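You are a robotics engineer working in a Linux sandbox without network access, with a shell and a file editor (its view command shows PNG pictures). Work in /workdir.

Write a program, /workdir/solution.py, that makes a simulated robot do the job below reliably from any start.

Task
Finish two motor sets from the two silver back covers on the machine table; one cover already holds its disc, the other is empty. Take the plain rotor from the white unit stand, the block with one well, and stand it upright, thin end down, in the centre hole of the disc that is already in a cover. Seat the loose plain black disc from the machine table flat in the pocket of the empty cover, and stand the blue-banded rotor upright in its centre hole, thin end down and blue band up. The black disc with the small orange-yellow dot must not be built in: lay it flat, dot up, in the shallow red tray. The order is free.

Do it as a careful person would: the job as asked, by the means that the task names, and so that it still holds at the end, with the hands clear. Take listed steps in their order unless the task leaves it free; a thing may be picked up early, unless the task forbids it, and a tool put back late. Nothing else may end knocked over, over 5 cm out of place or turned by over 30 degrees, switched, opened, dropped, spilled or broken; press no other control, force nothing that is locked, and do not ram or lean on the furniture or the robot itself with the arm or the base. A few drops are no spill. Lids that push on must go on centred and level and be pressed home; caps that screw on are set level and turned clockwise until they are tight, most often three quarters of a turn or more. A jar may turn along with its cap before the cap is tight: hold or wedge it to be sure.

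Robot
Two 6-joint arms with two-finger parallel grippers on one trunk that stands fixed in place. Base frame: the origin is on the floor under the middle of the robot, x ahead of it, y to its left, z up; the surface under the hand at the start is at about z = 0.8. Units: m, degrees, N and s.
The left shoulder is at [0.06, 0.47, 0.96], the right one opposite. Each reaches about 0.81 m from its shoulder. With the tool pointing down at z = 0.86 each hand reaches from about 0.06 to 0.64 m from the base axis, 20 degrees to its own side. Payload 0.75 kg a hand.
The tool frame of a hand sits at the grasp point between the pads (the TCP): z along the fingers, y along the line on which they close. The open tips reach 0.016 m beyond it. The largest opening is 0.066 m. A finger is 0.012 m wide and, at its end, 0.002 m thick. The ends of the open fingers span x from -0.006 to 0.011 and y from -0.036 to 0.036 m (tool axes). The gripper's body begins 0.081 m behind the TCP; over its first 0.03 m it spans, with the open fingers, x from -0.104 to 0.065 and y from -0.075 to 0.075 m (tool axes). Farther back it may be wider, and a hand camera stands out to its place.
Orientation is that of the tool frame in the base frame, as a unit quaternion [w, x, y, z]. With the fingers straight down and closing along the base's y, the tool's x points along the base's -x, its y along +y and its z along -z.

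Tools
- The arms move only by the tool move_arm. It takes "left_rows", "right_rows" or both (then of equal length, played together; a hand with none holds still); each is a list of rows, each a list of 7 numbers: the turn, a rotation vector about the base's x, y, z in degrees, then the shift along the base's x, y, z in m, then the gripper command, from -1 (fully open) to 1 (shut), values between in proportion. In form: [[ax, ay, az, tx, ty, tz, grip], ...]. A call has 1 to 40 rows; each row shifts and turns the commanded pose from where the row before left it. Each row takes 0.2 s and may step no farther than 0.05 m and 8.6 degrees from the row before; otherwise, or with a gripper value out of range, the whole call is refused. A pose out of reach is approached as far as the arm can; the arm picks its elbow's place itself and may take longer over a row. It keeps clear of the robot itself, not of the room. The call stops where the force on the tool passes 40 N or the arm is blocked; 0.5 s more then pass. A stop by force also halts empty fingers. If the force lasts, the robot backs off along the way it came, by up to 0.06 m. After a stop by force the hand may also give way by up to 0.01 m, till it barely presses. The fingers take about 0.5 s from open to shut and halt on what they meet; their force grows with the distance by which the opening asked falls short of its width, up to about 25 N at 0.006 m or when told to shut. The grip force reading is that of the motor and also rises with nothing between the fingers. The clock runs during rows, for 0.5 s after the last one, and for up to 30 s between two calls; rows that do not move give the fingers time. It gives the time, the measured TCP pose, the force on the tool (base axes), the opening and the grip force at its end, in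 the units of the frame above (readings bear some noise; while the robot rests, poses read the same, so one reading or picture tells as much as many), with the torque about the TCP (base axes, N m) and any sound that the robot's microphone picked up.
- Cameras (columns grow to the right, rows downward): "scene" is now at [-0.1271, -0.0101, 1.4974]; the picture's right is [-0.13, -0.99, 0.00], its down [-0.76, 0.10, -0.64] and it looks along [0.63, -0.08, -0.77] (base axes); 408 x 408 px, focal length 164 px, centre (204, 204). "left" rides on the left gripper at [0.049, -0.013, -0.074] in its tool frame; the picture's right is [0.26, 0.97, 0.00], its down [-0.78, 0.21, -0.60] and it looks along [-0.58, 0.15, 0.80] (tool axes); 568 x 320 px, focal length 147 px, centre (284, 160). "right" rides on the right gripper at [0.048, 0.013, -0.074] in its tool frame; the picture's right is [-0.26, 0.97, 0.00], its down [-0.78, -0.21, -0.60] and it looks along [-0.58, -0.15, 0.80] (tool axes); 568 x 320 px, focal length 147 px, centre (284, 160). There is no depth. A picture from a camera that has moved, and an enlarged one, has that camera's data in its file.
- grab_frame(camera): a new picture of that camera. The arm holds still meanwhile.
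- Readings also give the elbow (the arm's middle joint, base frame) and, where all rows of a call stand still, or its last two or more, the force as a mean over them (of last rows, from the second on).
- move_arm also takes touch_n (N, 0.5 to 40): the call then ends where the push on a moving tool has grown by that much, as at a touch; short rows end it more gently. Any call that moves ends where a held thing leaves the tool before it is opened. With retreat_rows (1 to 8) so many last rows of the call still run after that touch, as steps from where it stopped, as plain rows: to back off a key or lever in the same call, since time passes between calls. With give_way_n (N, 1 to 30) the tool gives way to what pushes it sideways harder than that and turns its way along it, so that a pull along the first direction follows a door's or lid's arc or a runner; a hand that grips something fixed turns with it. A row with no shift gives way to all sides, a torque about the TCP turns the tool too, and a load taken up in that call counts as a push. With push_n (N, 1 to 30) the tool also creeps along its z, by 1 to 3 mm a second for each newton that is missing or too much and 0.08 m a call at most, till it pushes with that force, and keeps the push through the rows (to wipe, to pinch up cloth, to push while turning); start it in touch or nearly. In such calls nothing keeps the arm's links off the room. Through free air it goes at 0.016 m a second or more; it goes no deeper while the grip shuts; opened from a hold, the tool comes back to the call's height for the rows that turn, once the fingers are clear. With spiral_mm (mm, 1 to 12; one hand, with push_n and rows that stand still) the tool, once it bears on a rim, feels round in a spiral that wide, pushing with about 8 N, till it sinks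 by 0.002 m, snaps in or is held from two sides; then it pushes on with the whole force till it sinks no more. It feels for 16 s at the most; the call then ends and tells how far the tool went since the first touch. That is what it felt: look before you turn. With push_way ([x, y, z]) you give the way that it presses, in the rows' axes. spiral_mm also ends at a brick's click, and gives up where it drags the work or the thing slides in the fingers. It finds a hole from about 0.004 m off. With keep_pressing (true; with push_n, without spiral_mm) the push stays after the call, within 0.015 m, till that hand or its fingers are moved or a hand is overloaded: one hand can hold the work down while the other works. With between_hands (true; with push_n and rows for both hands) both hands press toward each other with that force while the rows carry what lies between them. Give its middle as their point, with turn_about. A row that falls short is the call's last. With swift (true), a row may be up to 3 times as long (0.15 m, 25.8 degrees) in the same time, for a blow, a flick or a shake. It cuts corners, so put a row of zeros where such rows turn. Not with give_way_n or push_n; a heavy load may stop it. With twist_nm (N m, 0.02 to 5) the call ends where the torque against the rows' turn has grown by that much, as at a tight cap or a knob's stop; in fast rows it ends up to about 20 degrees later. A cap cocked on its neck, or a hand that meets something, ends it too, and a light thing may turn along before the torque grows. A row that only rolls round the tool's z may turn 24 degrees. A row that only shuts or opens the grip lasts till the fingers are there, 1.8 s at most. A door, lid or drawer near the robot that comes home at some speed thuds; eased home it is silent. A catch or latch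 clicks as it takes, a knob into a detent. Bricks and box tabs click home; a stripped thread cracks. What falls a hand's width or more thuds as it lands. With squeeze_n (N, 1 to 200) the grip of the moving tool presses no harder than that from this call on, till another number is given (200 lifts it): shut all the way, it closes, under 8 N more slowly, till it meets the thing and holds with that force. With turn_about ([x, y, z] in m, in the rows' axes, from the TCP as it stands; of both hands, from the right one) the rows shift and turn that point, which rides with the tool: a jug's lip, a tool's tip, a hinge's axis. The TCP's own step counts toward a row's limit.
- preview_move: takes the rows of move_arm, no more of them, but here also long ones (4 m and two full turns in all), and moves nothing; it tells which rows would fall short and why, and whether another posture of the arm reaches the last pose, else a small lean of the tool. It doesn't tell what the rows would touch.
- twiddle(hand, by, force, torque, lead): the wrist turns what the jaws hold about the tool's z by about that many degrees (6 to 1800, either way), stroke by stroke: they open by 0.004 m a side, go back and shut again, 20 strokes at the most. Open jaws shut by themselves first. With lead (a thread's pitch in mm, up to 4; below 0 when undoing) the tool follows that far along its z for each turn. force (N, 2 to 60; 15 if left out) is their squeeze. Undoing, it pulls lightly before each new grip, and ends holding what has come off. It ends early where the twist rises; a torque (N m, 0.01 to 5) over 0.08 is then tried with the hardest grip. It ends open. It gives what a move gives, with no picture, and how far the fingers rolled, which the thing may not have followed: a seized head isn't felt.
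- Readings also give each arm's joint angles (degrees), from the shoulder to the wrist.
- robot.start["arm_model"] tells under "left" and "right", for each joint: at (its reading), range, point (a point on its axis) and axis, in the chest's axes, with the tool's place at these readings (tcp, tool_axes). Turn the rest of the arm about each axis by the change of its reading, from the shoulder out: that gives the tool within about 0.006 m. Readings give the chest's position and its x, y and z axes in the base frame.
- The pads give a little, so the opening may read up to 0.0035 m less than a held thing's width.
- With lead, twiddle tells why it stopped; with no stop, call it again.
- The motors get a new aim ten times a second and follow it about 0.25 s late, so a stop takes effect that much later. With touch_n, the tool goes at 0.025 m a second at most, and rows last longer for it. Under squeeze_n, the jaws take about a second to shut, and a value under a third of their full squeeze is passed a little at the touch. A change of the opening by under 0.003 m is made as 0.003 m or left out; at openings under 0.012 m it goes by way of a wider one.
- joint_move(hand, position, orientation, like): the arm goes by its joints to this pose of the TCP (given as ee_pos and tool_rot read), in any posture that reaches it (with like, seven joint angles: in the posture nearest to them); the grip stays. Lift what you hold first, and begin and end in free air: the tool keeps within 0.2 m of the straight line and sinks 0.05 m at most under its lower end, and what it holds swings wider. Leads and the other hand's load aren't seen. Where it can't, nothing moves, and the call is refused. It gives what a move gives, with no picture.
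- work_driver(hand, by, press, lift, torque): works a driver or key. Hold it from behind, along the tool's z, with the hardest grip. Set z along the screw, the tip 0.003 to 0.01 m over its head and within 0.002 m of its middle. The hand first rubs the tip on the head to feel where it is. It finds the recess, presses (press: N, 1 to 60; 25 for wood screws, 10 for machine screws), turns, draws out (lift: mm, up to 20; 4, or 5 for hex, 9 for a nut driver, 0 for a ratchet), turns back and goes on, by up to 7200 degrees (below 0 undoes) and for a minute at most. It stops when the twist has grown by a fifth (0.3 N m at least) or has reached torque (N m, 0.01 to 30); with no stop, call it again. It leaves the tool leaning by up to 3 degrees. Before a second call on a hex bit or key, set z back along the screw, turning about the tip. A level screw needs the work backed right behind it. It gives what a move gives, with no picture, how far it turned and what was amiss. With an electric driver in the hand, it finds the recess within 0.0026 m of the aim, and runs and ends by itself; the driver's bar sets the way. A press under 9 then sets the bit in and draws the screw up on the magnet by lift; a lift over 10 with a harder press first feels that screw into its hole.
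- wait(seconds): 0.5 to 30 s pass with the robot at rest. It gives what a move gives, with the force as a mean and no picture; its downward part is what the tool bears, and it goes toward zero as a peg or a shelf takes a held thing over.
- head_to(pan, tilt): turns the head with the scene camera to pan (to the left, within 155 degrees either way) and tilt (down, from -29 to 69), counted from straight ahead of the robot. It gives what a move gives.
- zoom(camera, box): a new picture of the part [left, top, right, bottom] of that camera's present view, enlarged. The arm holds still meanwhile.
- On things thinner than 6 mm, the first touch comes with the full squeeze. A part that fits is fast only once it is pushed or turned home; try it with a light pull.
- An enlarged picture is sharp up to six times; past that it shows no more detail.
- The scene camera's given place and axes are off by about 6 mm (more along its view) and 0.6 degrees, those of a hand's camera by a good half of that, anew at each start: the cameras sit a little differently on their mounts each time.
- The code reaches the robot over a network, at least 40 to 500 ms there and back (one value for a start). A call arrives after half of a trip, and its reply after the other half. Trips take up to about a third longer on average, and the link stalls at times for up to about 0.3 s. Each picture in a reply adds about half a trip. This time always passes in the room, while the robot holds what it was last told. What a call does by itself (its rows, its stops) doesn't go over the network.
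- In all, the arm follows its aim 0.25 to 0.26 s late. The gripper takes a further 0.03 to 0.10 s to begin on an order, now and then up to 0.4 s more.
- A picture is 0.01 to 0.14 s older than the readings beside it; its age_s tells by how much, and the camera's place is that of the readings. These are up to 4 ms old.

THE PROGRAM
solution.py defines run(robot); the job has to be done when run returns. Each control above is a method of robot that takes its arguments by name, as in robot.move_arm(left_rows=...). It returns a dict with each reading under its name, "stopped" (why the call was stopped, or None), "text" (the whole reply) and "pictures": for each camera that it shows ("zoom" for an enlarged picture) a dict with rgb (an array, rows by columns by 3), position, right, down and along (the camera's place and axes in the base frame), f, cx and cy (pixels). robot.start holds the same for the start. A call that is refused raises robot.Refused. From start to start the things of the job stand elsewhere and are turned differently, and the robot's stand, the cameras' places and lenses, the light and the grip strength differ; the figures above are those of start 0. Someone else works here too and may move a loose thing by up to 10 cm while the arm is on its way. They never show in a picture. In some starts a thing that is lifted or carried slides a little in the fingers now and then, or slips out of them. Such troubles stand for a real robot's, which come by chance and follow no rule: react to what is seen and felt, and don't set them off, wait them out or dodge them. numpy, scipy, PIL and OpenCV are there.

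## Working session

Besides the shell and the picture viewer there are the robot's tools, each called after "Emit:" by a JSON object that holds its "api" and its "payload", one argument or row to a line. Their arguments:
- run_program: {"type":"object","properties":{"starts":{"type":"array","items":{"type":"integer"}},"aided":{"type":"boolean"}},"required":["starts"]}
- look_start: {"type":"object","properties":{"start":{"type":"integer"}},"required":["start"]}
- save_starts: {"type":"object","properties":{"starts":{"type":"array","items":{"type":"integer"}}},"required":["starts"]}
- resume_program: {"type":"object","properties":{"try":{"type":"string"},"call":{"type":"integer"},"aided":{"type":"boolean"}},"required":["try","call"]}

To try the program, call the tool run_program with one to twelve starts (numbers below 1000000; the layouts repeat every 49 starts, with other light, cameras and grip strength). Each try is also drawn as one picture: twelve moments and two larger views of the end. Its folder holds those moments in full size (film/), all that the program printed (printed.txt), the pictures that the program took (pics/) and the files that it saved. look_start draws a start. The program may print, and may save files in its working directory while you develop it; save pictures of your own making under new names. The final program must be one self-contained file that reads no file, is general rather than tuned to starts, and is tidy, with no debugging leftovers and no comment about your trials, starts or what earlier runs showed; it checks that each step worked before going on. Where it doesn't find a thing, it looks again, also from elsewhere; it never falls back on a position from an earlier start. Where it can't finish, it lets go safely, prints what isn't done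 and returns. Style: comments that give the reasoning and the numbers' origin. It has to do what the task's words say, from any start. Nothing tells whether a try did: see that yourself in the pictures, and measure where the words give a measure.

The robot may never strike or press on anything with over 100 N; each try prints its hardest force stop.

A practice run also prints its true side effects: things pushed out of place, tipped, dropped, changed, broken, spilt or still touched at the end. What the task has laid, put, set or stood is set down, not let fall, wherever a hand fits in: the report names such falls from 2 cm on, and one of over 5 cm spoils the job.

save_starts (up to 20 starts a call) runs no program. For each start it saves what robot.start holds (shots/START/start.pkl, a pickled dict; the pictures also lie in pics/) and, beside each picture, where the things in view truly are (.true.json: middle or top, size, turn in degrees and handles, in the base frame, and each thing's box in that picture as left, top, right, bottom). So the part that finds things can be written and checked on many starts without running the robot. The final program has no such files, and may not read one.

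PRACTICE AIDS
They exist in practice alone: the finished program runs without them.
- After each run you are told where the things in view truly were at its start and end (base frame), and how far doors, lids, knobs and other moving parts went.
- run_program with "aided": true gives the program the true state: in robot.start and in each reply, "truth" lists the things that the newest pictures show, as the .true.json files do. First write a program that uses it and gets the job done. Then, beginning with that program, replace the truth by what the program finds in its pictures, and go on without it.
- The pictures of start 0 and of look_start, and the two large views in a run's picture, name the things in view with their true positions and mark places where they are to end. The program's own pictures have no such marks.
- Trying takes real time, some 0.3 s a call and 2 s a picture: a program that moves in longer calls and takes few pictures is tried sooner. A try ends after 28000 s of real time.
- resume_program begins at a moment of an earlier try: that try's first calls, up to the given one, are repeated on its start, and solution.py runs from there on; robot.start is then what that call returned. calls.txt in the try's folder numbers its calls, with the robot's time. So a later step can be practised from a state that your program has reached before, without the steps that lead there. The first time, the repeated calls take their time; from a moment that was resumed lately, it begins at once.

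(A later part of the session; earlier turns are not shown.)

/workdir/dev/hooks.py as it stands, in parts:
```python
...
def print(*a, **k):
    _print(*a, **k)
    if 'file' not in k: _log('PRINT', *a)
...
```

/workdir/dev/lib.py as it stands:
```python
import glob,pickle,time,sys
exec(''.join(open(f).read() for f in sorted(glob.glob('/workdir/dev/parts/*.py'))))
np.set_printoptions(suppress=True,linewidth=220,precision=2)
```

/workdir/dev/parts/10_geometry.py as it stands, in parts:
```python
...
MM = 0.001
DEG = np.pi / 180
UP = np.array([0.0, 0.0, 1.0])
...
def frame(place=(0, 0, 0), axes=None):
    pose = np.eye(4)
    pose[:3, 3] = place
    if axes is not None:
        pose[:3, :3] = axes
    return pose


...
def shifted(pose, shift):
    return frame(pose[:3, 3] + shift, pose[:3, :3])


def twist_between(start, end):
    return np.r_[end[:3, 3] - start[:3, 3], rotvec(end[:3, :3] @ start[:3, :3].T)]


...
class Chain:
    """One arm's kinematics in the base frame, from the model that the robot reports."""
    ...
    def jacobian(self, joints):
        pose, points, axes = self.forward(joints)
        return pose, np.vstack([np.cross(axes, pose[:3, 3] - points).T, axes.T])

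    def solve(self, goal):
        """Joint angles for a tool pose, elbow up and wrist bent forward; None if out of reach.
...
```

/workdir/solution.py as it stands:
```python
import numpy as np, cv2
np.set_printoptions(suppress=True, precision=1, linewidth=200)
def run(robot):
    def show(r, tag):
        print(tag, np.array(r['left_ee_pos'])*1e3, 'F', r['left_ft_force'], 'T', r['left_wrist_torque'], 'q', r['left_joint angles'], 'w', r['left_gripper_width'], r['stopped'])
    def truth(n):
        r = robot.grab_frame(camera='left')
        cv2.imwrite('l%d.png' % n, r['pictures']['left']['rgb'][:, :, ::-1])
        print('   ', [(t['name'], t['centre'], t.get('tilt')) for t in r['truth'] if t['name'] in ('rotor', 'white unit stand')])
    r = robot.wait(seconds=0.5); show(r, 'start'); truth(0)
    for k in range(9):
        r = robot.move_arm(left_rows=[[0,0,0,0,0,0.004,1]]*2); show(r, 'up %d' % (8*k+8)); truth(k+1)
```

Emit:
{"api": "resume_program", "payload": {
  "try": "011_start1",
  "call": 35,
  "aided": true
}}

```text
start 1: the program ran to its end; ended at 77 s after 20 calls; force stops 0; side effects: rotor is still touched; picture: runs/012_start1/film.png
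truly, at the start (base frame, m): rotor middle [0.477, 0.015, 0.912], turned -90.0 degrees; inertia disc bore top [0.415, 0.18, 0.798], turned -102.0 degrees; inertia disc middle [0.308, -0.147, 0.804], turned 114.0 degrees; back cover pocket top [0.461, -0.1, 0.813], turned 173.0 degrees; blue banded rotor middle [0.455, -0.302, 0.82], turned -90.0 degrees; inertia disc bore top [0.308, -0.147, 0.785], turned -63.0 degrees; test disc middle [0.323, 0.053, 0.806], turned 171.0 degrees; red reject tray top [0.742, -0.263, 0.803], turned 2.0 degrees; bench scale middle [0.41, -0.5, 0.809], turned -90.0 degrees; back cover middle [0.461, -0.1, 0.812], turned 175.0 degrees; arbor press ram middle [0.66, -0.5, 1.123], slid to 0.0 (shut 0.0, open 0.039); bench scale tare button middle [0.324, -0.555, 0.819], slid to -0.0 (shut 0.0, open 0.002); top drawer middle [0.436, 0.576, 0.637], slid to 0.0 (shut 0.0, open 0.34); white unit stand middle [0.477, 0.015, 0.834], turned -90.0 degrees; arbor press lever middle [0.666, -0.545, 1.228], turned to -0.0 degrees (shut 0.0, open 90.0); green rack middle [0.595, -0.04, 0.811], turned -90.0 degrees
truly, at the end (base frame, m): rotor middle [0.474, 0.015, 0.936], turned -91.0 degrees; inertia disc bore top [0.415, 0.18, 0.798], turned -102.0 degrees; inertia disc middle [0.308, -0.147, 0.804], turned 114.0 degrees; back cover pocket top [0.461, -0.1, 0.813], turned 173.0 degrees; blue banded rotor middle [0.455, -0.302, 0.82], turned -90.0 degrees; inertia disc bore top [0.308, -0.147, 0.785], turned -63.0 degrees; test disc middle [0.323, 0.053, 0.806], turned 171.0 degrees; red reject tray top [0.742, -0.263, 0.803], turned 2.0 degrees; white unit stand middle [0.475, 0.016, 0.834], turned -90.0 degrees; back cover middle [0.461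, -0.1, 0.812], turned 175.0 degrees; green rack middle [0.595, -0.04, 0.811], turned -90.0 degrees; red emergency stop middle [0.615, 0.145, 0.858], slid to 0.0 (shut 0.0, open 0.008); inertia disc middle [0.415, 0.18, 0.817], turned -90.0 degrees; back cover middle [0.415, 0.18, 0.812], turned -90.0 degrees; press power switch middle [0.576, 0.2, 0.844], turned to 90.0 degrees (shut 0.0, open 90.0); bench scale tare button middle [0.324, -0.555, 0.819], slid to -0.0 (shut 0.0, open 0.002)
truly, parts that move: arbor press ram slides from 0 (shut) to 39 (open) mm: 0 at the start, 0 to 0 on the way, 0 at the end; bench scale tare button slides from 0 (shut) to 2 (open) mm: -0 at the start, -0 to -0 on the way, -0 at the end; top drawer slides from 0 (shut) to 340 (open) mm: 0 at the start, 0 to 0 on the way, 0 at the end; arbor press lever turns from 0 (shut) to 90 (open) degrees: -0 at the start, -0 to -0 on the way, -0 at the end; gauge measure button slides from 0 (shut) to 4 (open) mm: -0 at the start, -0 to -0 on the way, -0 at the end; gauge probe slides from 0 (shut) to 60 (open) mm: -0 at the start, -0 to -0 on the way, -0 at the end; press power switch turns from 0 (shut) to 90 (open) degrees: 90 at the start, 90 to 90 on the way, 90 at the end; red emergency stop slides from 0 (shut) to 8 (open) mm: 0 at the start, 0 to 0 on the way, 0 at the end
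start [468.1  10.2 898.8] F [-6.3, 4.9, 0.3] T [-0.12, -0.13, 0.24] q [38.0, 38.6, 0.0, 75.7, 53.3, 43.8, -83.2] w 0.0394 None
    [('rotor', [0.476, 0.015, 0.912], 0), ('white unit stand', [0.477, 0.015, 0.834], 0)]
up 8 [468.   10.4 898.8] F [-3.2, 1.0, -4.0] T [-0.19, -0.44, 0.3] q [38.0, 38.6, 0.0, 75.6, 52.9, 43.9, -82.9] w 0.0394 None
    [('rotor', [0.476, 0.015, 0.912], 0), ('white unit stand', [0.477, 0.015, 0.834], 0)]
up 16 [467.5  11.8 899. ] F [-3.9, 2.2, -7.8] T [-0.26, -0.46, 0.34] q [38.0, 38.6, 0.0, 75.1, 51.4, 44.6, -81.5] w 0.0394 None
    [('rotor', [0.475, 0.017, 0.912], 1), ('white unit stand', [0.477, 0.015, 0.834], 0)]
up 24 [466.9  12.6 899.7] F [-4.8, 2.4, -11.2] T [-0.24, -0.43, 0.34] q [38.0, 38.6, 0.0, 74.6, 50.3, 45.5, -80.0] w 0.0394 None
    [('rotor', [0.475, 0.018, 0.913], 1), ('white unit stand', [0.475, 0.016, 0.834], 0)]
up 32 [467.4  12.6 903.3] F [-3.5, 3.5, -15.3] T [-0.23, -0.36, 0.4] q [38.0, 38.6, 0.0, 73.7, 49.3, 46.4, -78.5] w 0.0394 None
    [('rotor', [0.475, 0.017, 0.917], 2), ('white unit stand', [0.475, 0.016, 0.834], 0)]
up 40 [465.9  12.8 904.3] F [-0.7, 0.2, -17.0] T [-0.18, -0.3, 0.38] q [38.1, 38.6, 0.0, 73.3, 48.4, 47.3, -77.0] w 0.0394 None
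    [('rotor', [0.473, 0.017, 0.918], 2), ('white unit stand', [0.475, 0.016, 0.834], 0)]
up 48 [465.7  12.9 907.6] F [2.2, -2.9, -17.8] T [-0.18, -0.28, 0.34] q [38.1, 38.6, 0.0, 72.6, 47.6, 48.2, -75.6] w 0.0394 None
    [('rotor', [0.473, 0.017, 0.922], 3), ('white unit stand', [0.475, 0.016, 0.834], 0)]
up 56 [466.2  12.2 911.8] F [4.7, -4.1, -19.6] T [-0.2, -0.3, 0.34] q [38.1, 38.5, 0.0, 71.7, 46.7, 49.1, -74.5] w 0.0394 None
    [('rotor', [0.473, 0.016, 0.926], 3), ('white unit stand', [0.475, 0.016, 0.834], 0)]
up 64 [466.1  11.9 916. ] F [7.1, -6.4, -20.2] T [-0.21, -0.25, 0.35] q [38.1, 38.4, 0.0, 70.9, 46.0, 50.0, -73.4] w 0.0394 None
    [('rotor', [0.473, 0.015, 0.931], 3), ('white unit stand', [0.475, 0.016, 0.834], 0)]
up 72 [467.7  11.5 921.3] F [8.8, -7.7, -22.1] T [-0.23, -0.24, 0.35] q [38.1, 38.4, 0.0, 69.8, 45.1, 50.8, -71.9] w 0.0394 None
    [('rotor', [0.474, 0.015, 0.935], 3), ('white unit stand', [0.475, 0.016, 0.834], 0)]
```

```bash
cd /workdir/dev; cat > x_lift.py <<'EOF'

def run(robot):
    np.set_printoptions(suppress=True, precision=1, linewidth=200)
    import pickle
    start = pickle.loads(START)
    ch = Chain(start, 'left')
    def pose(r):
        w,x,y,z = r['left_tool_rot']; return frame(r['left_ee_pos'], Rotation.from_quat([x,y,z,w]).as_matrix())
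    r = robot.wait(seconds=0.5); cmd = pose(r)
    def show(r, tag):
        q = np.array(r['left_joint angles'])[Chain.JOINTS]
        print(tag, np.array(r['left_ee_pos'])*1e3, 'F', r['left_ft_force'], 'T', r['left_wrist_torque'], 'q', q, 'lead', ch.solve(cmd)/DEG - q, r['stopped'])
    def truth(n):
        r = robot.grab_frame(camera='left')
        cv2.imwrite('l%d.png' % n, r['pictures']['left']['rgb'][:, :, ::-1])
        print('   ', [(t['name'], t['centre'], t.get('tilt')) for t in r['truth'] if t['name'] in ('rotor', 'white unit stand')])
    for k, dz in enumerate([72, 16, 16, 16, 16, 16, -16, -16, -16, 16, 16, 16]):
        n = abs(dz) // 4
        r = robot.move_arm(left_rows=[[0,0,0,0,0,dz*MM/n,1]]*n); cmd = shifted(cmd, dz*MM*UP); show(r, 'up %d' % dz); truth(k+1)
EOF
python3 - <<'EOF'
import pickle
s = pickle.load(open('/workdir/runs/011_start1/start.pkl','rb'))
d = {k: s[k] for k in ('arm_model','chest position')}
open('/workdir/solution.py','w').write(open('parts/10_geometry.py').read() + '\nSTART=%r\n' % pickle.dumps(d) + open('x_lift.py').read())
EOF
```

```text
(no output)
```

Emit:
{"api": "resume_program", "payload": {
  "try": "011_start1",
  "call": 35,
  "aided": true
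}}

```text
start 1: the program ran to its end; ended at 89 s after 25 calls; force stops 1, the hardest at 40 N; side effects: rotor is still touched; picture: runs/013_start1/film.png
truly, at the start (base frame, m): rotor middle [0.477, 0.015, 0.912], turned -90.0 degrees; inertia disc bore top [0.415, 0.18, 0.798], turned -102.0 degrees; inertia disc middle [0.308, -0.147, 0.804], turned 114.0 degrees; back cover pocket top [0.461, -0.1, 0.813], turned 173.0 degrees; blue banded rotor middle [0.455, -0.302, 0.82], turned -90.0 degrees; inertia disc bore top [0.308, -0.147, 0.785], turned -63.0 degrees; test disc middle [0.323, 0.053, 0.806], turned 171.0 degrees; red reject tray top [0.742, -0.263, 0.803], turned 2.0 degrees; bench scale middle [0.41, -0.5, 0.809], turned -90.0 degrees; back cover middle [0.461, -0.1, 0.812], turned 175.0 degrees; arbor press ram middle [0.66, -0.5, 1.123], slid to 0.0 (shut 0.0, open 0.039); bench scale tare button middle [0.324, -0.555, 0.819], slid to -0.0 (shut 0.0, open 0.002); top drawer middle [0.436, 0.576, 0.637], slid to 0.0 (shut 0.0, open 0.34); white unit stand middle [0.477, 0.015, 0.834], turned -90.0 degrees; arbor press lever middle [0.666, -0.545, 1.228], turned to -0.0 degrees (shut 0.0, open 90.0); green rack middle [0.595, -0.04, 0.811], turned -90.0 degrees
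truly, at the end (base frame, m): rotor middle [0.48, 0.01, 0.993], turned -92.0 degrees; inertia disc bore top [0.415, 0.18, 0.798], turned -102.0 degrees; inertia disc middle [0.308, -0.147, 0.804], turned 114.0 degrees; back cover pocket top [0.461, -0.1, 0.813], turned 173.0 degrees; blue banded rotor middle [0.455, -0.302, 0.82], turned -90.0 degrees; inertia disc bore top [0.308, -0.147, 0.785], turned -63.0 degrees; test disc middle [0.323, 0.053, 0.806], turned 171.0 degrees; red reject tray top [0.742, -0.263, 0.803], turned 2.0 degrees; white unit stand middle [0.475, 0.016, 0.834], turned -90.0 degrees; back cover middle [0.461, -0.1, 0.812], turned 175.0 degrees; green rack middle [0.595, -0.04, 0.811], turned -90.0 degrees; red emergency stop middle [0.615, 0.145, 0.858], slid to 0.0 (shut 0.0, open 0.008); inertia disc middle [0.415, 0.18, 0.817], turned -90.0 degrees; bench scale tare button middle [0.324, -0.555, 0.819], slid to -0.0 (shut 0.0, open 0.002); bench scale middle [0.41, -0.5, 0.809], turned -90.0 degrees; back cover middle [0.415, 0.18, 0.812], turned -90.0 degrees
truly, parts that move: arbor press ram slides from 0 (shut) to 39 (open) mm: 0 at the start, 0 to 0 on the way, 0 at the end; bench scale tare button slides from 0 (shut) to 2 (open) mm: -0 at the start, -0 to -0 on the way, -0 at the end; top drawer slides from 0 (shut) to 340 (open) mm: 0 at the start, 0 to 0 on the way, 0 at the end; arbor press lever turns from 0 (shut) to 90 (open) degrees: -0 at the start, -0 to -0 on the way, -0 at the end; press power switch turns from 0 (shut) to 90 (open) degrees: 90 at the start, 90 to 90 on the way, 90 at the end; red emergency stop slides from 0 (shut) to 8 (open) mm: 0 at the start, 0 to 0 on the way, 0 at the end
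   38.6  65.8  42.4  54.7 -67.5] lead [ 0.  -6.3  0.3  0.5 -0.1 -0.1] None
    [('rotor', [0.476, 0.013, 0.953], 5), ('white unit stand', [0.475, 0.016, 0.834], 0)]
up 16 [472.5   7.8 953.9] F [20.3, -16.0, -23.6] T [-0.25, -0.22, 0.26] q [ 38.   38.6  62.7  41.   57.1 -64.9] lead [ 0.  -6.8  1.1  0.7 -0.5 -0.5] None
    [('rotor', [0.478, 0.011, 0.969], 5), ('white unit stand', [0.475, 0.016, 0.834], 0)]
up 16 [473.4   7.8 964. ] F [24.4, -19.3, -24.1] T [-0.27, -0.22, 0.25] q [ 38.   38.5  60.6  39.8  59.  -62.8] lead [ 0.  -6.9  0.7  0.7 -0.2 -0.3] None
    [('rotor', [0.479, 0.01, 0.979], 5), ('white unit stand', [0.475, 0.016, 0.834], 0)]
up 16 [475.6   5.7 982.4] F [23.0, -18.5, -21.4] T [-0.29, -0.26, 0.29] q [ 38.   38.5  57.2  38.7  61.5 -60.6] lead [ 0.  -7.   1.2  0.7 -0.4 -0.3] None
    [('rotor', [0.48, 0.008, 0.998], 5), ('white unit stand', [0.475, 0.016, 0.834], 0)]
up -16 [476.    6.6 981.5] F [-1.4, 1.9, -3.4] T [-0.22, -0.12, 0.2] q [ 38.   38.5  57.2  38.3  61.4 -60.9] lead [ 0.  -6.9  4.1  2.2 -2.6 -2.2] stopped in row 3 (left hand): the force on the tool passed its limit at 40 N (the readings are from after the stop); the commanded pose is now the measured one
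    [('rotor', [0.481, 0.009, 0.995], 5), ('white unit stand', [0.475, 0.016, 0.834], 0)]
up -16 [474.9   8.2 964.4] F [1.7, -1.5, -0.6] T [0.34, 0.16, -0.31] q [ 38.   38.9  59.6  38.9  59.7 -62.7] lead [ 0.  -7.1  4.2  2.8 -3.1 -2.7] None
    [('rotor', [0.48, 0.011, 0.979], 5), ('white unit stand', [0.475, 0.016, 0.834], 0)]
up -16 [474.4   8.8 949.1] F [1.6, -0.9, -1.1] T [0.33, 0.21, -0.33] q [ 38.   39.3  61.8  39.9  57.7 -64.6] lead [ 0.  -7.   4.3  3.  -3.1 -3. ] None
    [('rotor', [0.48, 0.011, 0.963], 5), ('white unit stand', [0.475, 0.016, 0.834], 0)]
up 16 [472.7   9.2 951.6] F [-16.6, 10.7, -11.3] T [-0.27, -0.19, 0.28] q [ 38.   39.4  61.   39.4  59.  -63.2] lead [ 0.  -7.6  2.8  2.3 -2.4 -2.2] None
    [('rotor', [0.478, 0.012, 0.966], 6), ('white unit stand', [0.475, 0.016, 0.834], 0)]
up 16 [474.4   8.5 963.3] F [-14.4, 11.2, -12.8] T [-0.23, -0.25, 0.25] q [ 38.   39.5  58.5  38.4  61.1 -61.1] lead [ 0.  -7.9  2.8  2.1 -2.3 -2. ] None
    [('rotor', [0.479, 0.011, 0.978], 6), ('white unit stand', [0.475, 0.016, 0.834], 0)]
up 16 [475.7   7.5 978.1] F [-12.9, 9.7, -13.5] T [-0.28, -0.24, 0.24] q [ 38.   39.5  55.4  37.3  63.5 -59. ] lead [ 0.  -8.   3.   2.1 -2.4 -1.9] None
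    [('rotor', [0.48, 0.01, 0.993], 6), ('white unit stand', [0.475, 0.016, 0.834], 0)]
```

```bash
cd /workdir/dev; cat > t10.py <<'EOF'
from lib import *
import pickle, re
np.set_printoptions(suppress=True, precision=2, linewidth=200)
s = pickle.load(open('/workdir/runs/011_start1/start.pkl','rb'))
ch = Chain(s, 'left')
for f in ('012_start1', '013_start1'):
  for l in open('/workdir/runs/%s/printed.txt' % f):
    if ' F ' not in l: continue
    g = re.findall(r'\[([^\]]*)\]', l); v = [np.array([float(x) for x in a.replace(',', ' ').split()]) for a in g]
    q = v[3] if len(v[3]) == 6 else v[3][Chain.JOINTS]
    P, J = ch.jacobian(q*DEG)
    print(l[:7], q, 'tau', J.T @ np.r_[v[1], v[2]], 'per N', J[2], v[4] if len(v) > 4 else '')
EOF
python3 t10.py; ls /workdir/dev /workdir/runs/00*
```

```text
start [ [ 38.   38.6  75.7  53.3  43.8 -83.2] tau [ 0.66  0.13  1.77 -0.22  1.01  0.07] per N [-0.   -0.6  -0.37  0.1  -0.02 -0.  ] 
up 8 [4 [ 38.   38.6  75.6  52.9  43.9 -82.9] tau [ 0.76  2.14  1.83 -0.43  0.2  -0.11] per N [-0.   -0.6  -0.37  0.1  -0.02 -0.  ] 
up 16 [ [ 38.   38.6  75.1  51.4  44.6 -81.5] tau [ 0.55  4.45  3.5  -0.86  0.4  -0.09] per N [-0.   -0.6  -0.37  0.1  -0.02 -0.  ] 
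up 24 [ [ 38.   38.6  74.6  50.3  45.5 -80. ] tau [ 0.88  6.57  4.99 -1.2   0.71 -0.07] per N [-0.   -0.6  -0.37  0.1  -0.03 -0.  ] 
up 32 [ [ 38.   38.6  73.7  49.3  46.4 -78.5] tau [-0.22  9.08  6.47 -1.7   0.62  0.03] per N [-0.   -0.6  -0.37  0.1  -0.03 -0.  ] 
up 40 [ [ 38.1  38.6  73.3  48.4  47.3 -77. ] tau [-0.14  9.92  6.08 -1.63  0.12  0.06] per N [-0.   -0.6  -0.37  0.1  -0.03 -0.  ] 
up 48 [ [ 38.1  38.6  72.6  47.6  48.2 -75.6] tau [-0.17 10.19  5.33 -1.5  -0.45  0.05] per N [-0.   -0.6  -0.37  0.1  -0.03 -0.  ] 
up 56 [ [ 38.1  38.5  71.7  46.7  49.1 -74.5] tau [-0.83 11.14  5.33 -1.66 -0.9   0.03] per N [-0.   -0.6  -0.37  0.1  -0.03 -0.  ] 
up 64 [ [ 38.1  38.4  70.9  46.   50.  -73.4] tau [-1.01 11.42  4.83 -1.56 -1.38  0.08] per N [-0.   -0.6  -0.37  0.1  -0.03 -0.  ] 
up 72 [ [ 38.1  38.4  69.8  45.1  50.8 -71.9] tau [-1.25 12.56  5.1  -1.69 -1.64  0.09] per N [-0.   -0.6  -0.37  0.1  -0.04 -0.  ] 
up 72 [ [ 38.   38.7  70.3  45.3  50.7 -72.3] tau [-1.49 13.3   4.73 -1.72 -2.23  0.04] per N [-0.   -0.6  -0.37  0.1  -0.03 -0.  ] [ 0.  -5.  -0.3  0.4  0.1  0.1]
up 16 [ [ 38.   38.6  68.   43.8  52.7 -69.9] tau [-2.5  13.14  3.24 -1.63 -3.47  0.05] per N [-0.   -0.6  -0.37  0.11 -0.04 -0.  ] [ 0.  -5.7  0.2  0.5 -0.   0. ]
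up 16 [ [ 38.   38.6  65.8  42.4  54.7 -67.5] tau [-2.68 13.3   3.2  -1.72 -3.65  0.02] per N [-0.   -0.61 -0.37  0.11 -0.04 -0.  ] [ 0.  -6.3  0.3  0.5 -0.1 -0.1]
up 16 [ [ 38.   38.6  62.7  41.   57.1 -64.9] tau [-3.04 13.88  3.27 -1.87 -3.94  0.04] per N [-0.   -0.61 -0.38  0.11 -0.05 -0.  ] [ 0.  -6.8  1.1  0.7 -0.5 -0.5]
up 16 [ [ 38.   38.5  60.6  39.8  59.  -62.8] tau [-3.55 14.5   2.73 -1.93 -4.82  0.03] per N [-0.   -0.61 -0.38  0.11 -0.05 -0.  ] [ 0.  -6.9  0.7  0.7 -0.2 -0.3]
up 16 [ [ 38.   38.5  57.2  38.7  61.5 -60.6] tau [-3.27 13.39  2.56 -1.86 -4.61  0.03] per N [-0.   -0.61 -0.38  0.11 -0.06 -0.  ] [ 0.  -7.   1.2  0.7 -0.4 -0.3]
up -16  [ 38.   38.5  57.2  38.3  61.4 -60.9] tau [-0.34  1.81  1.46 -0.36  0.27  0.06] per N [-0.   -0.61 -0.38  0.11 -0.06 -0.  ] [ 0.  -6.9  4.1  2.2 -2.6 -2.2]
up -16  [ 38.   38.9  59.6  38.9  59.7 -62.7] tau [ 0.15  0.71  0.13 -0.22  0.07 -0.11] per N [-0.   -0.61 -0.38  0.11 -0.05 -0.  ] [ 0.  -7.1  4.2  2.8 -3.1 -2.7]
up -16  [ 38.   39.3  61.8  39.9  57.7 -64.6] tau [-0.04  1.02  0.41 -0.31  0.18 -0.1 ] per N [-0.   -0.61 -0.37  0.11 -0.05 -0.  ] [ 0.  -7.   4.3  3.  -3.1 -3. ]
up 16 [ [ 38.   39.4  61.   39.4  59.  -63.2] tau [ 2.95  6.74  7.88 -1.21  3.84  0.07] per N [-0.   -0.61 -0.37  0.11 -0.05 -0.  ] [ 0.  -7.6  2.8  2.3 -2.4 -2.2]
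up 16 [ [ 38.   39.5  58.5  38.4  61.1 -61.1] tau [ 1.76  7.42  7.93 -1.59  3.58  0.01] per N [-0.   -0.61 -0.37  0.11 -0.05 -0.  ] [ 0.  -7.9  2.8  2.1 -2.3 -2. ]
up 16 [ [ 38.   39.5  55.4  37.3  63.5 -59. ] tau [ 1.69  7.6   7.53 -1.47  3.31  0.01] per N [-0.   -0.61 -0.38  0.11 -0.06 -0.  ] [ 0.  -8.   3.   2.1 -2.4 -1.9]
/workdir/dev:
__pycache__
base.py
build.sh
cal.py
fing.py
fing2.py
hooks.py
lib.py
m1.py
m2.py
m3.py
mont.py
off.py
parts
plot.py
pnp.py
show.py
t10.py
t6.py
t7.py
t8.py
t9.py
vis0.py
x_lift.py

/workdir/runs/003_start0:
calls.txt
film
film.png
pics
printed.txt
solution.py

/workdir/runs/004_start1:
calls.txt
film
film.png
pics
printed.txt
solution.py

/workdir/runs/005_start20:
calls.txt
data.pkl
film
film.png
pics
printed.txt
solution.py

/workdir/runs/005_start6:
calls.txt
data.pkl
film
film.png
pics
printed.txt
solution.py

/workdir/runs/006_start6:
calls.txt
data.pkl
film
film.png
pics
printed.txt
solution.py

/workdir/runs/007_start5:
calls.txt
data.pkl
film
film.png
pics
printed.txt
solution.py

/workdir/runs/008_start3:
calls.txt
data.pkl
film
film.png
pics
printed.txt
solution.py

/workdir/runs/008_start5:
calls.txt
data.pkl
film
film.png
pics
printed.txt
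solution.py

/workdir/runs/009_start1:
calls.txt
data.pkl
film
film.png
log.txt
pics
printed.txt
solution.py
```

```bash
cd /workdir/dev; cat > x_lift.py <<'EOF'

def run(robot):
    np.set_printoptions(suppress=True, precision=1, linewidth=200)
    import pickle
    start = pickle.loads(START)
    ch = Chain(start, 'left')
    def pose(r):
        w,x,y,z = r['left_tool_rot']; return frame(r['left_ee_pos'], Rotation.from_quat([x,y,z,w]).as_matrix())
    r = robot.wait(seconds=0.5); S = dict(cmd=pose(r))
    def go(q, grip=-0.64):
        goal = ch.pose(np.array(q)*DEG); step = twist_between(S['cmd'], goal); n = int(max(np.linalg.norm(step[:3])/0.02, np.linalg.norm(step[3:])/(4*DEG)))+1
        r = robot.move_arm(left_rows=[[*(step[3:]/n/DEG).tolist(), *(step[:3]/n).tolist(), grip]]*n); S['cmd'] = goal
        qq = np.array(r['left_joint angles'])[Chain.JOINTS]
        if r['stopped']: S['cmd'] = pose(r)
        print('z %.1f' % (r['left_ee_pos'][2]*1e3), 'F', r['left_ft_force'], 'q', qq, 'lead', q - qq, r['stopped'])
    base = np.array([28.2, 25.2, 84.4, 51.4, 57.4, -88.4])
    go(base)
    for sh, el in ((38, 50), (10, 100), (-10, 110)):
        q = base.copy(); q[1] = sh - 6; q[2] = el; go(q)
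        print('down')
        for k in range(3): q[1] += 2; go(q)
        print('up')
        for k in range(8): q[1] -= 1; go(q)
EOF
cat > mkx.py <<'EOF'
import pickle, sys
s = pickle.load(open('/workdir/runs/%s/start.pkl' % sys.argv[2],'rb'))
d = {k: s[k] for k in ('arm_model','chest position')}
open('/workdir/solution.py','w').write(open('parts/10_geometry.py').read() + '\nSTART=%r\n' % pickle.dumps(d) + open(sys.argv[1]).read())
EOF
python3 mkx.py x_lift.py 011_start1
```

```text
(no output)
```

Emit:
{"api": "resume_program", "payload": {
  "try": "011_start1",
  "call": 24
}}

```text
start 1: the program ran to its end; ended at 89 s after 38 calls; force stops 0; side effects: none; picture: runs/014_start1/film.png
truly, at the start (base frame, m): rotor middle [0.477, 0.015, 0.912], turned -90.0 degrees; inertia disc bore top [0.415, 0.18, 0.798], turned -102.0 degrees; inertia disc middle [0.308, -0.147, 0.804], turned 114.0 degrees; back cover pocket top [0.461, -0.1, 0.813], turned 173.0 degrees; blue banded rotor middle [0.455, -0.302, 0.82], turned -90.0 degrees; inertia disc bore top [0.308, -0.147, 0.785], turned -63.0 degrees; test disc middle [0.323, 0.053, 0.806], turned 171.0 degrees; red reject tray top [0.742, -0.263, 0.803], turned 2.0 degrees; bench scale middle [0.41, -0.5, 0.809], turned -90.0 degrees; back cover middle [0.461, -0.1, 0.812], turned 175.0 degrees; arbor press ram middle [0.66, -0.5, 1.123], slid to 0.0 (shut 0.0, open 0.039); bench scale tare button middle [0.324, -0.555, 0.819], slid to -0.0 (shut 0.0, open 0.002); top drawer middle [0.436, 0.576, 0.637], slid to 0.0 (shut 0.0, open 0.34); white unit stand middle [0.477, 0.015, 0.834], turned -90.0 degrees; arbor press lever middle [0.666, -0.545, 1.228], turned to -0.0 degrees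 (shut 0.0, open 90.0); green rack middle [0.595, -0.04, 0.811], turned -90.0 degrees
truly, at the end (base frame, m): rotor middle [0.477, 0.015, 0.912], turned -90.0 degrees; inertia disc bore top [0.415, 0.18, 0.798], turned -102.0 degrees; inertia disc middle [0.308, -0.147, 0.804], turned 114.0 degrees; back cover pocket top [0.461, -0.1, 0.813], turned 173.0 degrees; blue banded rotor middle [0.455, -0.302, 0.82], turned -90.0 degrees; inertia disc bore top [0.308, -0.147, 0.785], turned -63.0 degrees; test disc middle [0.323, 0.053, 0.806], turned 171.0 degrees; red reject tray top [0.742, -0.263, 0.803], turned 2.0 degrees; bench scale tare button middle [0.324, -0.555, 0.819], slid to -0.0 (shut 0.0, open 0.002); bench scale middle [0.41, -0.5, 0.809], turned -90.0 degrees; gauge measure button middle [0.345, -0.718, 0.842], slid to -0.0 (shut 0.0, open 0.004); inertia disc middle [0.415, 0.18, 0.817], turned -90.0 degrees; arbor press ram middle [0.66, -0.5, 1.123], slid to 0.0 (shut 0.0, open 0.039); back cover middle [0.415, 0.18, 0.812], turned -90.0 degrees; gauge probe middle [0.4, -0.794, 0.955], slid to -0.0 (shut 0.0, open 0.06); white unit stand middle [0.477, 0.015, 0.834], turned -90.0 degrees
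truly, parts that move: arbor press ram slides from 0 (shut) to 39 (open) mm: 0 at the start, 0 to 0 on the way, 0 at the end; bench scale tare button slides from 0 (shut) to 2 (open) mm: -0 at the start, -0 to -0 on the way, -0 at the end; top drawer slides from 0 (shut) to 340 (open) mm: 0 at the start, 0 to 0 on the way, 0 at the end; arbor press lever turns from 0 (shut) to 90 (open) degrees: -0 at the start, -0 to -0 on the way, -0 at the end; gauge measure button slides from 0 (shut) to 4 (open) mm: -0 at the start, -0 to -0 on the way, -0 at the end; gauge probe slides from 0 (shut) to 60 (open) mm: -0 at the start, -0 to -0 on the way, -0 at the end; press power switch turns from 0 (shut) to 90 (open) degrees: 90 at the start, 90 to 90 on the way, 90 at the end; red emergency stop slides from 0 (shut) to 8 (open) mm: 0 at the start, 0 to 0 on the way, 0 at the end
7.6 -89. ] lead [ 0.3  0.9  0.4 -0.3 -0.2  0.6] None
z 1033.6 F [-2.6, 1.7, 3.1] q [ 27.9   7.   99.6  51.4  57.7 -88.8] lead [ 0.3  1.   0.4  0.  -0.3  0.4] None
z 1017.3 F [-6.5, 3.0, -1.2] q [ 27.9   9.1  99.6  51.5  57.7 -88.7] lead [ 0.3  0.9  0.4 -0.1 -0.3  0.3] None
up
z 1016.5 F [-3.2, 2.6, -3.3] q [ 28.    9.1  99.6  51.4  57.8 -88.4] lead [ 0.2 -0.1  0.4  0.  -0.4  0. ] None
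z 1016.7 F [0.8, -0.4, -5.7] q [ 28.1   9.1  99.6  51.4  57.8 -88.3] lead [ 0.1 -1.1  0.4  0.  -0.4 -0.1] None
z 1021.9 F [3.0, -1.2, -7.7] q [ 28.1   8.5  99.5  51.2  57.7 -88.3] lead [ 0.1 -1.5  0.5  0.2 -0.3 -0.1] None
z 1030.1 F [7.7, -3.1, -3.5] q [ 28.1   7.5  99.5  51.5  57.7 -88.6] lead [ 0.1 -1.5  0.5 -0.1 -0.3  0.2] None
z 1037.2 F [3.9, -2.6, -6.6] q [ 28.1   6.6  99.5  51.4  57.7 -88.5] lead [ 0.1 -1.6  0.5  0.  -0.3  0.1] None
z 1047.5 F [10.6, -5.0, 0.2] q [ 28.1   5.3  99.5  51.6  57.7 -88.8] lead [ 0.1 -1.3  0.5 -0.2 -0.3  0.4] None
z 1053.6 F [5.7, -1.5, -2.7] q [ 28.3   4.5  99.5  51.4  57.4 -88.4] lead [-0.1 -1.5  0.5  0.   0.   0. ] None
z 1061.2 F [5.6, -3.8, -3.5] q [ 28.3   3.6  99.5  51.6  57.4 -88.5] lead [-0.1 -1.6  0.5 -0.2  0.   0.1] None
z 1131.5 F [10.8, -7.4, 3.1] q [ 28.1 -14.7 108.9  51.7  57.3 -88.9] lead [ 0.1 -1.3  1.1 -0.3  0.1  0.5] None
down
z 1128.1 F [0.1, 1.8, 5.7] q [ 28.2 -14.3 108.9  51.5  57.4 -88.6] lead [ 0.   0.3  1.1 -0.1  0.   0.2] None
z 1112.8 F [-1.8, 0.9, 2.0] q [ 28.3 -12.2 109.2  51.8  57.4 -89. ] lead [-0.1  0.2  0.8 -0.4  0.   0.6] None
z 1100.8 F [-4.1, 0.7, 1.2] q [ 28.2 -10.4 109.2  51.8  57.4 -89. ] lead [ 0.   0.4  0.8 -0.4  0.   0.6] None
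up
z 1100.3 F [3.7, -2.2, 0.2] q [ 28.1 -10.3 109.2  51.8  57.7 -88.8] lead [ 0.1 -0.7  0.8 -0.4 -0.3  0.4] None
z 1101.2 F [3.8, -2.4, -6.2] q [ 28.1 -10.7 109.2  51.3  57.8 -88.5] lead [ 0.1 -1.3  0.8  0.1 -0.4  0.1] None
z 1107.2 F [3.5, -4.3, -4.4] q [ 28.1 -11.5 109.2  51.6  57.8 -88.6] lead [ 0.1 -1.5  0.8 -0.2 -0.4  0.2] None
z 1115.1 F [1.1, -1.7, -7.5] q [ 28.1 -12.5 109.   51.5  57.8 -88.6] lead [ 0.1 -1.5  1.  -0.1 -0.4  0.2] None
z 1121.5 F [2.7, -0.6, -4.8] q [ 28.2 -13.5 109.   51.1  57.8 -87.9] lead [ 0.  -1.5  1.   0.3 -0.4 -0.5] None
z 1128.9 F [4.1, -4.0, -2.2] q [ 28.2 -14.5 109.   51.5  57.8 -88.4] lead [ 0.  -1.5  1.  -0.1 -0.4  0. ] None
z 1135.8 F [2.6, -1.8, -4.7] q [ 28.1 -15.6 109.   51.5  57.8 -88.6] lead [ 0.1 -1.4  1.  -0.1 -0.4  0.2] None
z 1142.0 F [0.0, -1.2, -7.9] q [ 28.1 -16.2 108.7  51.4  57.9 -88.4] lead [ 0.1 -1.8  1.3  0.  -0.5  0. ] None
```

```bash
cd /workdir; cat runs/014_start1/printed.txt
```

```text
z 971.3 F [-12.3, 5.0, -3.2] q [ 28.2  25.2  84.3  51.4  57.4 -88.4] lead [0.  0.  0.1 0.  0.  0. ] None
z 1136.6 F [-20.6, 10.2, -8.0] q [ 28.2  33.2  48.   51.2  57.6 -87.8] lead [ 0.  -1.2  2.   0.2 -0.2 -0.6] None
down
z 1118.7 F [3.1, -1.4, 6.4] q [ 28.2  34.4  48.6  51.3  57.6 -88.2] lead [ 0.  -0.4  1.4  0.1 -0.2 -0.2] None
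z 1091.7 F [-20.9, 11.5, -5.7] q [ 28.2  36.7  49.   51.5  57.3 -88.8] lead [ 0.  -0.7  1.  -0.1  0.1  0.4] None
z 1068.8 F [-22.6, 10.7, -6.7] q [ 28.2  38.8  48.7  51.4  57.4 -88.8] lead [ 0.  -0.8  1.3  0.   0.   0.4] None
up
z 1068.8 F [5.3, -3.6, 1.1] q [ 28.2  38.9  48.6  51.6  57.6 -88.8] lead [ 0.  -1.9  1.4 -0.2 -0.2  0.4] None
z 1071.8 F [-4.9, 2.0, -6.5] q [ 28.2  39.   48.   51.2  57.9 -88.2] lead [ 0.  -3.   2.   0.2 -0.5 -0.2] None
z 1076.0 F [4.9, -2.0, -5.8] q [ 28.2  38.6  47.9  51.2  58.  -88.2] lead [ 0.  -3.6  2.1  0.2 -0.6 -0.2] None
z 1087.6 F [0.9, -1.1, -8.4] q [ 28.2  37.9  47.4  51.2  58.  -88. ] lead [ 0.  -3.9  2.6  0.2 -0.6 -0.4] None
z 1102.3 F [7.7, -3.8, -3.3] q [ 28.2  36.6  47.4  51.2  58.  -87.9] lead [ 0.  -3.6  2.6  0.2 -0.6 -0.5] None
z 1114.1 F [17.5, -9.3, 1.9] q [ 28.2  35.4  47.7  51.2  57.9 -88.2] lead [ 0.  -3.4  2.3  0.2 -0.5 -0.2] None
z 1121.8 F [6.1, -2.8, -5.1] q [ 28.2  34.8  47.4  51.3  57.9 -87.9] lead [ 0.  -3.8  2.6  0.1 -0.5 -0.5] None
z 1135.4 F [9.5, -4.0, -1.4] q [ 28.2  33.7  47.4  51.3  57.9 -87.9] lead [ 0.  -3.7  2.6  0.1 -0.5 -0.5] None
z 1052.6 F [12.0, -8.1, 0.1] q [ 28.1   5.1  99.1  51.5  57.4 -88.7] lead [ 0.1 -1.1  0.9 -0.1  0.   0.3] None
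down
z 1049.3 F [-0.8, -0.3, 4.6] q [ 27.9   5.1  99.6  51.7  57.6 -89. ] lead [ 0.3  0.9  0.4 -0.3 -0.2  0.6] None
z 1033.6 F [-2.6, 1.7, 3.1] q [ 27.9   7.   99.6  51.4  57.7 -88.8] lead [ 0.3  1.   0.4  0.  -0.3  0.4] None
z 1017.3 F [-6.5, 3.0, -1.2] q [ 27.9   9.1  99.6  51.5  57.7 -88.7] lead [ 0.3  0.9  0.4 -0.1 -0.3  0.3] None
up
z 1016.5 F [-3.2, 2.6, -3.3] q [ 28.    9.1  99.6  51.4  57.8 -88.4] lead [ 0.2 -0.1  0.4  0.  -0.4  0. ] None
z 1016.7 F [0.8, -0.4, -5.7] q [ 28.1   9.1  99.6  51.4  57.8 -88.3] lead [ 0.1 -1.1  0.4  0.  -0.4 -0.1] None
z 1021.9 F [3.0, -1.2, -7.7] q [ 28.1   8.5  99.5  51.2  57.7 -88.3] lead [ 0.1 -1.5  0.5  0.2 -0.3 -0.1] None
z 1030.1 F [7.7, -3.1, -3.5] q [ 28.1   7.5  99.5  51.5  57.7 -88.6] lead [ 0.1 -1.5  0.5 -0.1 -0.3  0.2] None
z 1037.2 F [3.9, -2.6, -6.6] q [ 28.1   6.6  99.5  51.4  57.7 -88.5] lead [ 0.1 -1.6  0.5  0.  -0.3  0.1] None
z 1047.5 F [10.6, -5.0, 0.2] q [ 28.1   5.3  99.5  51.6  57.7 -88.8] lead [ 0.1 -1.3  0.5 -0.2 -0.3  0.4] None
z 1053.6 F [5.7, -1.5, -2.7] q [ 28.3   4.5  99.5  51.4  57.4 -88.4] lead [-0.1 -1.5  0.5  0.   0.   0. ] None
z 1061.2 F [5.6, -3.8, -3.5] q [ 28.3   3.6  99.5  51.6  57.4 -88.5] lead [-0.1 -1.6  0.5 -0.2  0.   0.1] None
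z 1131.5 F [10.8, -7.4, 3.1] q [ 28.1 -14.7 108.9  51.7  57.3 -88.9] lead [ 0.1 -1.3  1.1 -0.3  0.1  0.5] None
down
z 1128.1 F [0.1, 1.8, 5.7] q [ 28.2 -14.3 108.9  51.5  57.4 -88.6] lead [ 0.   0.3  1.1 -0.1  0.   0.2] None
z 1112.8 F [-1.8, 0.9, 2.0] q [ 28.3 -12.2 109.2  51.8  57.4 -89. ] lead [-0.1  0.2  0.8 -0.4  0.   0.6] None
z 1100.8 F [-4.1, 0.7, 1.2] q [ 28.2 -10.4 109.2  51.8  57.4 -89. ] lead [ 0.   0.4  0.8 -0.4  0.   0.6] None
up
z 1100.3 F [3.7, -2.2, 0.2] q [ 28.1 -10.3 109.2  51.8  57.7 -88.8] lead [ 0.1 -0.7  0.8 -0.4 -0.3  0.4] None
z 1101.2 F [3.8, -2.4, -6.2] q [ 28.1 -10.7 109.2  51.3  57.8 -88.5] lead [ 0.1 -1.3  0.8  0.1 -0.4  0.1] None
z 1107.2 F [3.5, -4.3, -4.4] q [ 28.1 -11.5 109.2  51.6  57.8 -88.6] lead [ 0.1 -1.5  0.8 -0.2 -0.4  0.2] None
z 1115.1 F [1.1, -1.7, -7.5] q [ 28.1 -12.5 109.   51.5  57.8 -88.6] lead [ 0.1 -1.5  1.  -0.1 -0.4  0.2] None
z 1121.5 F [2.7, -0.6, -4.8] q [ 28.2 -13.5 109.   51.1  57.8 -87.9] lead [ 0.  -1.5  1.   0.3 -0.4 -0.5] None
z 1128.9 F [4.1, -4.0, -2.2] q [ 28.2 -14.5 109.   51.5  57.8 -88.4] lead [ 0.  -1.5  1.  -0.1 -0.4  0. ] None
z 1135.8 F [2.6, -1.8, -4.7] q [ 28.1 -15.6 109.   51.5  57.8 -88.6] lead [ 0.1 -1.4  1.  -0.1 -0.4  0.2] None
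z 1142.0 F [0.0, -1.2, -7.9] q [ 28.1 -16.2 108.7  51.4  57.9 -88.4] lead [ 0.1 -1.8  1.3  0.  -0.5  0. ] None
```

```bash
cd /workdir/dev; cat ../runs/013_start1/calls.txt | tail -26 | head -16; cat > x_lift.py <<'EOF'

def run(robot):
    np.set_printoptions(suppress=True, precision=1, linewidth=200)
    import pickle
    start = pickle.loads(START)
    ch = Chain(start, 'left')
    def pose(r):
        w,x,y,z = r['left_tool_rot']; return frame(r['left_ee_pos'], Rotation.from_quat([x,y,z,w]).as_matrix())
    r = robot.wait(seconds=0.5); S = dict(cmd=pose(r)); grip = 1 if r['left_gripper_width'] < 0.045 else -0.64
    def rep(r, q):
        qq = np.array(r['left_joint angles'])[Chain.JOINTS]
        if r['stopped']: S['cmd'] = pose(r)
        J = ch.jacobian(qq*DEG)[1]
        print('z %.1f' % (r['left_ee_pos'][2]*1e3), 'F', r['left_ft_force'], 'tau', (J[:3].T @ r['left_ft_force'])[:3], 'q', qq, 'lead', q - qq, r['stopped'] and 'STOP', file=log)
    def go(q):
        goal = ch.pose(np.array(q)*DEG); step = twist_between(S['cmd'], goal); n = int(max(np.linalg.norm(step[:3])/0.02, np.linalg.norm(step[3:])/(4*DEG)))+1
        r = robot.move_arm(left_rows=[[*(step[3:]/n/DEG).tolist(), *(step[:3]/n).tolist(), grip]]*n); S['cmd'] = goal
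        rep(r, q)
    log = open('log.txt', 'w')
    base = np.array([38, 25., 57, 38, 61, -60])
    P = ch.pose(base*DEG); x,y,z,w = Rotation.from_matrix(P[:3,:3]).as_quat()
    r = robot.joint_move(hand='left', position=P[:3,3].tolist(), orientation=[w,x,y,z]); S['cmd'] = P; rep(r, base)
    for sh, el in ((36, 57), (10, 95), (-10, 110)):
        q = base.copy(); q[1] = sh - 9; q[2] = el; go(q)
        print('down', file=log)
        for k in range(4): q[1] += 2; go(q)
        print('up', file=log)
        for k in range(8): q[1] -= 2; go(q)
    log.close()
EOF
python3 mkx.py x_lift.py 011_start1
```

```text
35 60.5 s zoom
36 62.0 s wait
37 66.4 s move_arm
38 66.7 s grab_frame
39 68.4 s move_arm
40 68.7 s grab_frame
41 70.5 s move_arm
42 70.7 s grab_frame
43 72.5 s move_arm
44 72.8 s grab_frame
45 74.5 s move_arm
46 74.8 s grab_frame
47 76.6 s move_arm
48 76.8 s grab_frame
49 78.2 s move_arm
50 78.5 s grab_frame
```

Emit:
{"api": "resume_program", "payload": {
  "try": "013_start1",
  "call": 46
}}

```text
start 1: the program ran to its end; ended at 127 s after 41 calls; force stops 12, the hardest at 40 N; side effects: rotor is still touched; picture: runs/015_start1/film.png
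truly, at the start (base frame, m): rotor middle [0.477, 0.015, 0.912], turned -90.0 degrees; inertia disc bore top [0.415, 0.18, 0.798], turned -102.0 degrees; inertia disc middle [0.308, -0.147, 0.804], turned 114.0 degrees; back cover pocket top [0.461, -0.1, 0.813], turned 173.0 degrees; blue banded rotor middle [0.455, -0.302, 0.82], turned -90.0 degrees; inertia disc bore top [0.308, -0.147, 0.785], turned -63.0 degrees; test disc middle [0.323, 0.053, 0.806], turned 171.0 degrees; red reject tray top [0.742, -0.263, 0.803], turned 2.0 degrees; bench scale middle [0.41, -0.5, 0.809], turned -90.0 degrees; back cover middle [0.461, -0.1, 0.812], turned 175.0 degrees; arbor press ram middle [0.66, -0.5, 1.123], slid to 0.0 (shut 0.0, open 0.039); bench scale tare button middle [0.324, -0.555, 0.819], slid to -0.0 (shut 0.0, open 0.002); top drawer middle [0.436, 0.576, 0.637], slid to 0.0 (shut 0.0, open 0.34); white unit stand middle [0.477, 0.015, 0.834], turned -90.0 degrees; arbor press lever middle [0.666, -0.545, 1.228], turned to -0.0 degrees (shut 0.0, open 90.0); green rack middle [0.595, -0.04, 0.811], turned -90.0 degrees
truly, at the end (base frame, m): rotor middle [0.259, 0.177, 1.171], turned -92.0 degrees; inertia disc bore top [0.415, 0.18, 0.798], turned -102.0 degrees; inertia disc middle [0.308, -0.147, 0.804], turned 114.0 degrees; back cover pocket top [0.461, -0.1, 0.813], turned 173.0 degrees; blue banded rotor middle [0.455, -0.302, 0.82], turned -90.0 degrees; inertia disc bore top [0.308, -0.147, 0.785], turned -63.0 degrees; test disc middle [0.323, 0.053, 0.806], turned 171.0 degrees; red reject tray top [0.742, -0.263, 0.803], turned 2.0 degrees; bench scale tare button middle [0.324, -0.555, 0.819], slid to -0.0 (shut 0.0, open 0.002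); bench scale middle [0.41, -0.5, 0.809], turned -90.0 degrees; gauge measure button middle [0.345, -0.718, 0.842], slid to -0.0 (shut 0.0, open 0.004); arbor press ram middle [0.66, -0.5, 1.123], slid to 0.0 (shut 0.0, open 0.039); gauge probe middle [0.4, -0.794, 0.955], slid to -0.0 (shut 0.0, open 0.06); inertia disc middle [0.415, 0.18, 0.817], turned -90.0 degrees; back cover middle [0.415, 0.18, 0.812], turned -90.0 degrees; arbor press lever middle [0.666, -0.545, 1.228], turned to -0.0 degrees (shut 0.0, open 90.0)
truly, parts that move: arbor press ram slides from 0 (shut) to 39 (open) mm: 0 at the start, 0 to 0 on the way, 0 at the end; bench scale tare button slides from 0 (shut) to 2 (open) mm: -0 at the start, -0 to -0 on the way, -0 at the end; top drawer slides from 0 (shut) to 340 (open) mm: 0 at the start, 0 to 0 on the way, 0 at the end; arbor press lever turns from 0 (shut) to 90 (open) degrees: -0 at the start, -0 to -0 on the way, -0 at the end; press power switch turns from 0 (shut) to 90 (open) degrees: 90 at the start, 90 to 90 on the way, 90 at the end; gauge measure button slides from 0 (shut) to 4 (open) mm: -0 at the start, -0 to -0 on the way, -0 at the end; gauge probe slides from 0 (shut) to 60 (open) mm: -0 at the start, -0 to -0 on the way, -0 at the end
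```

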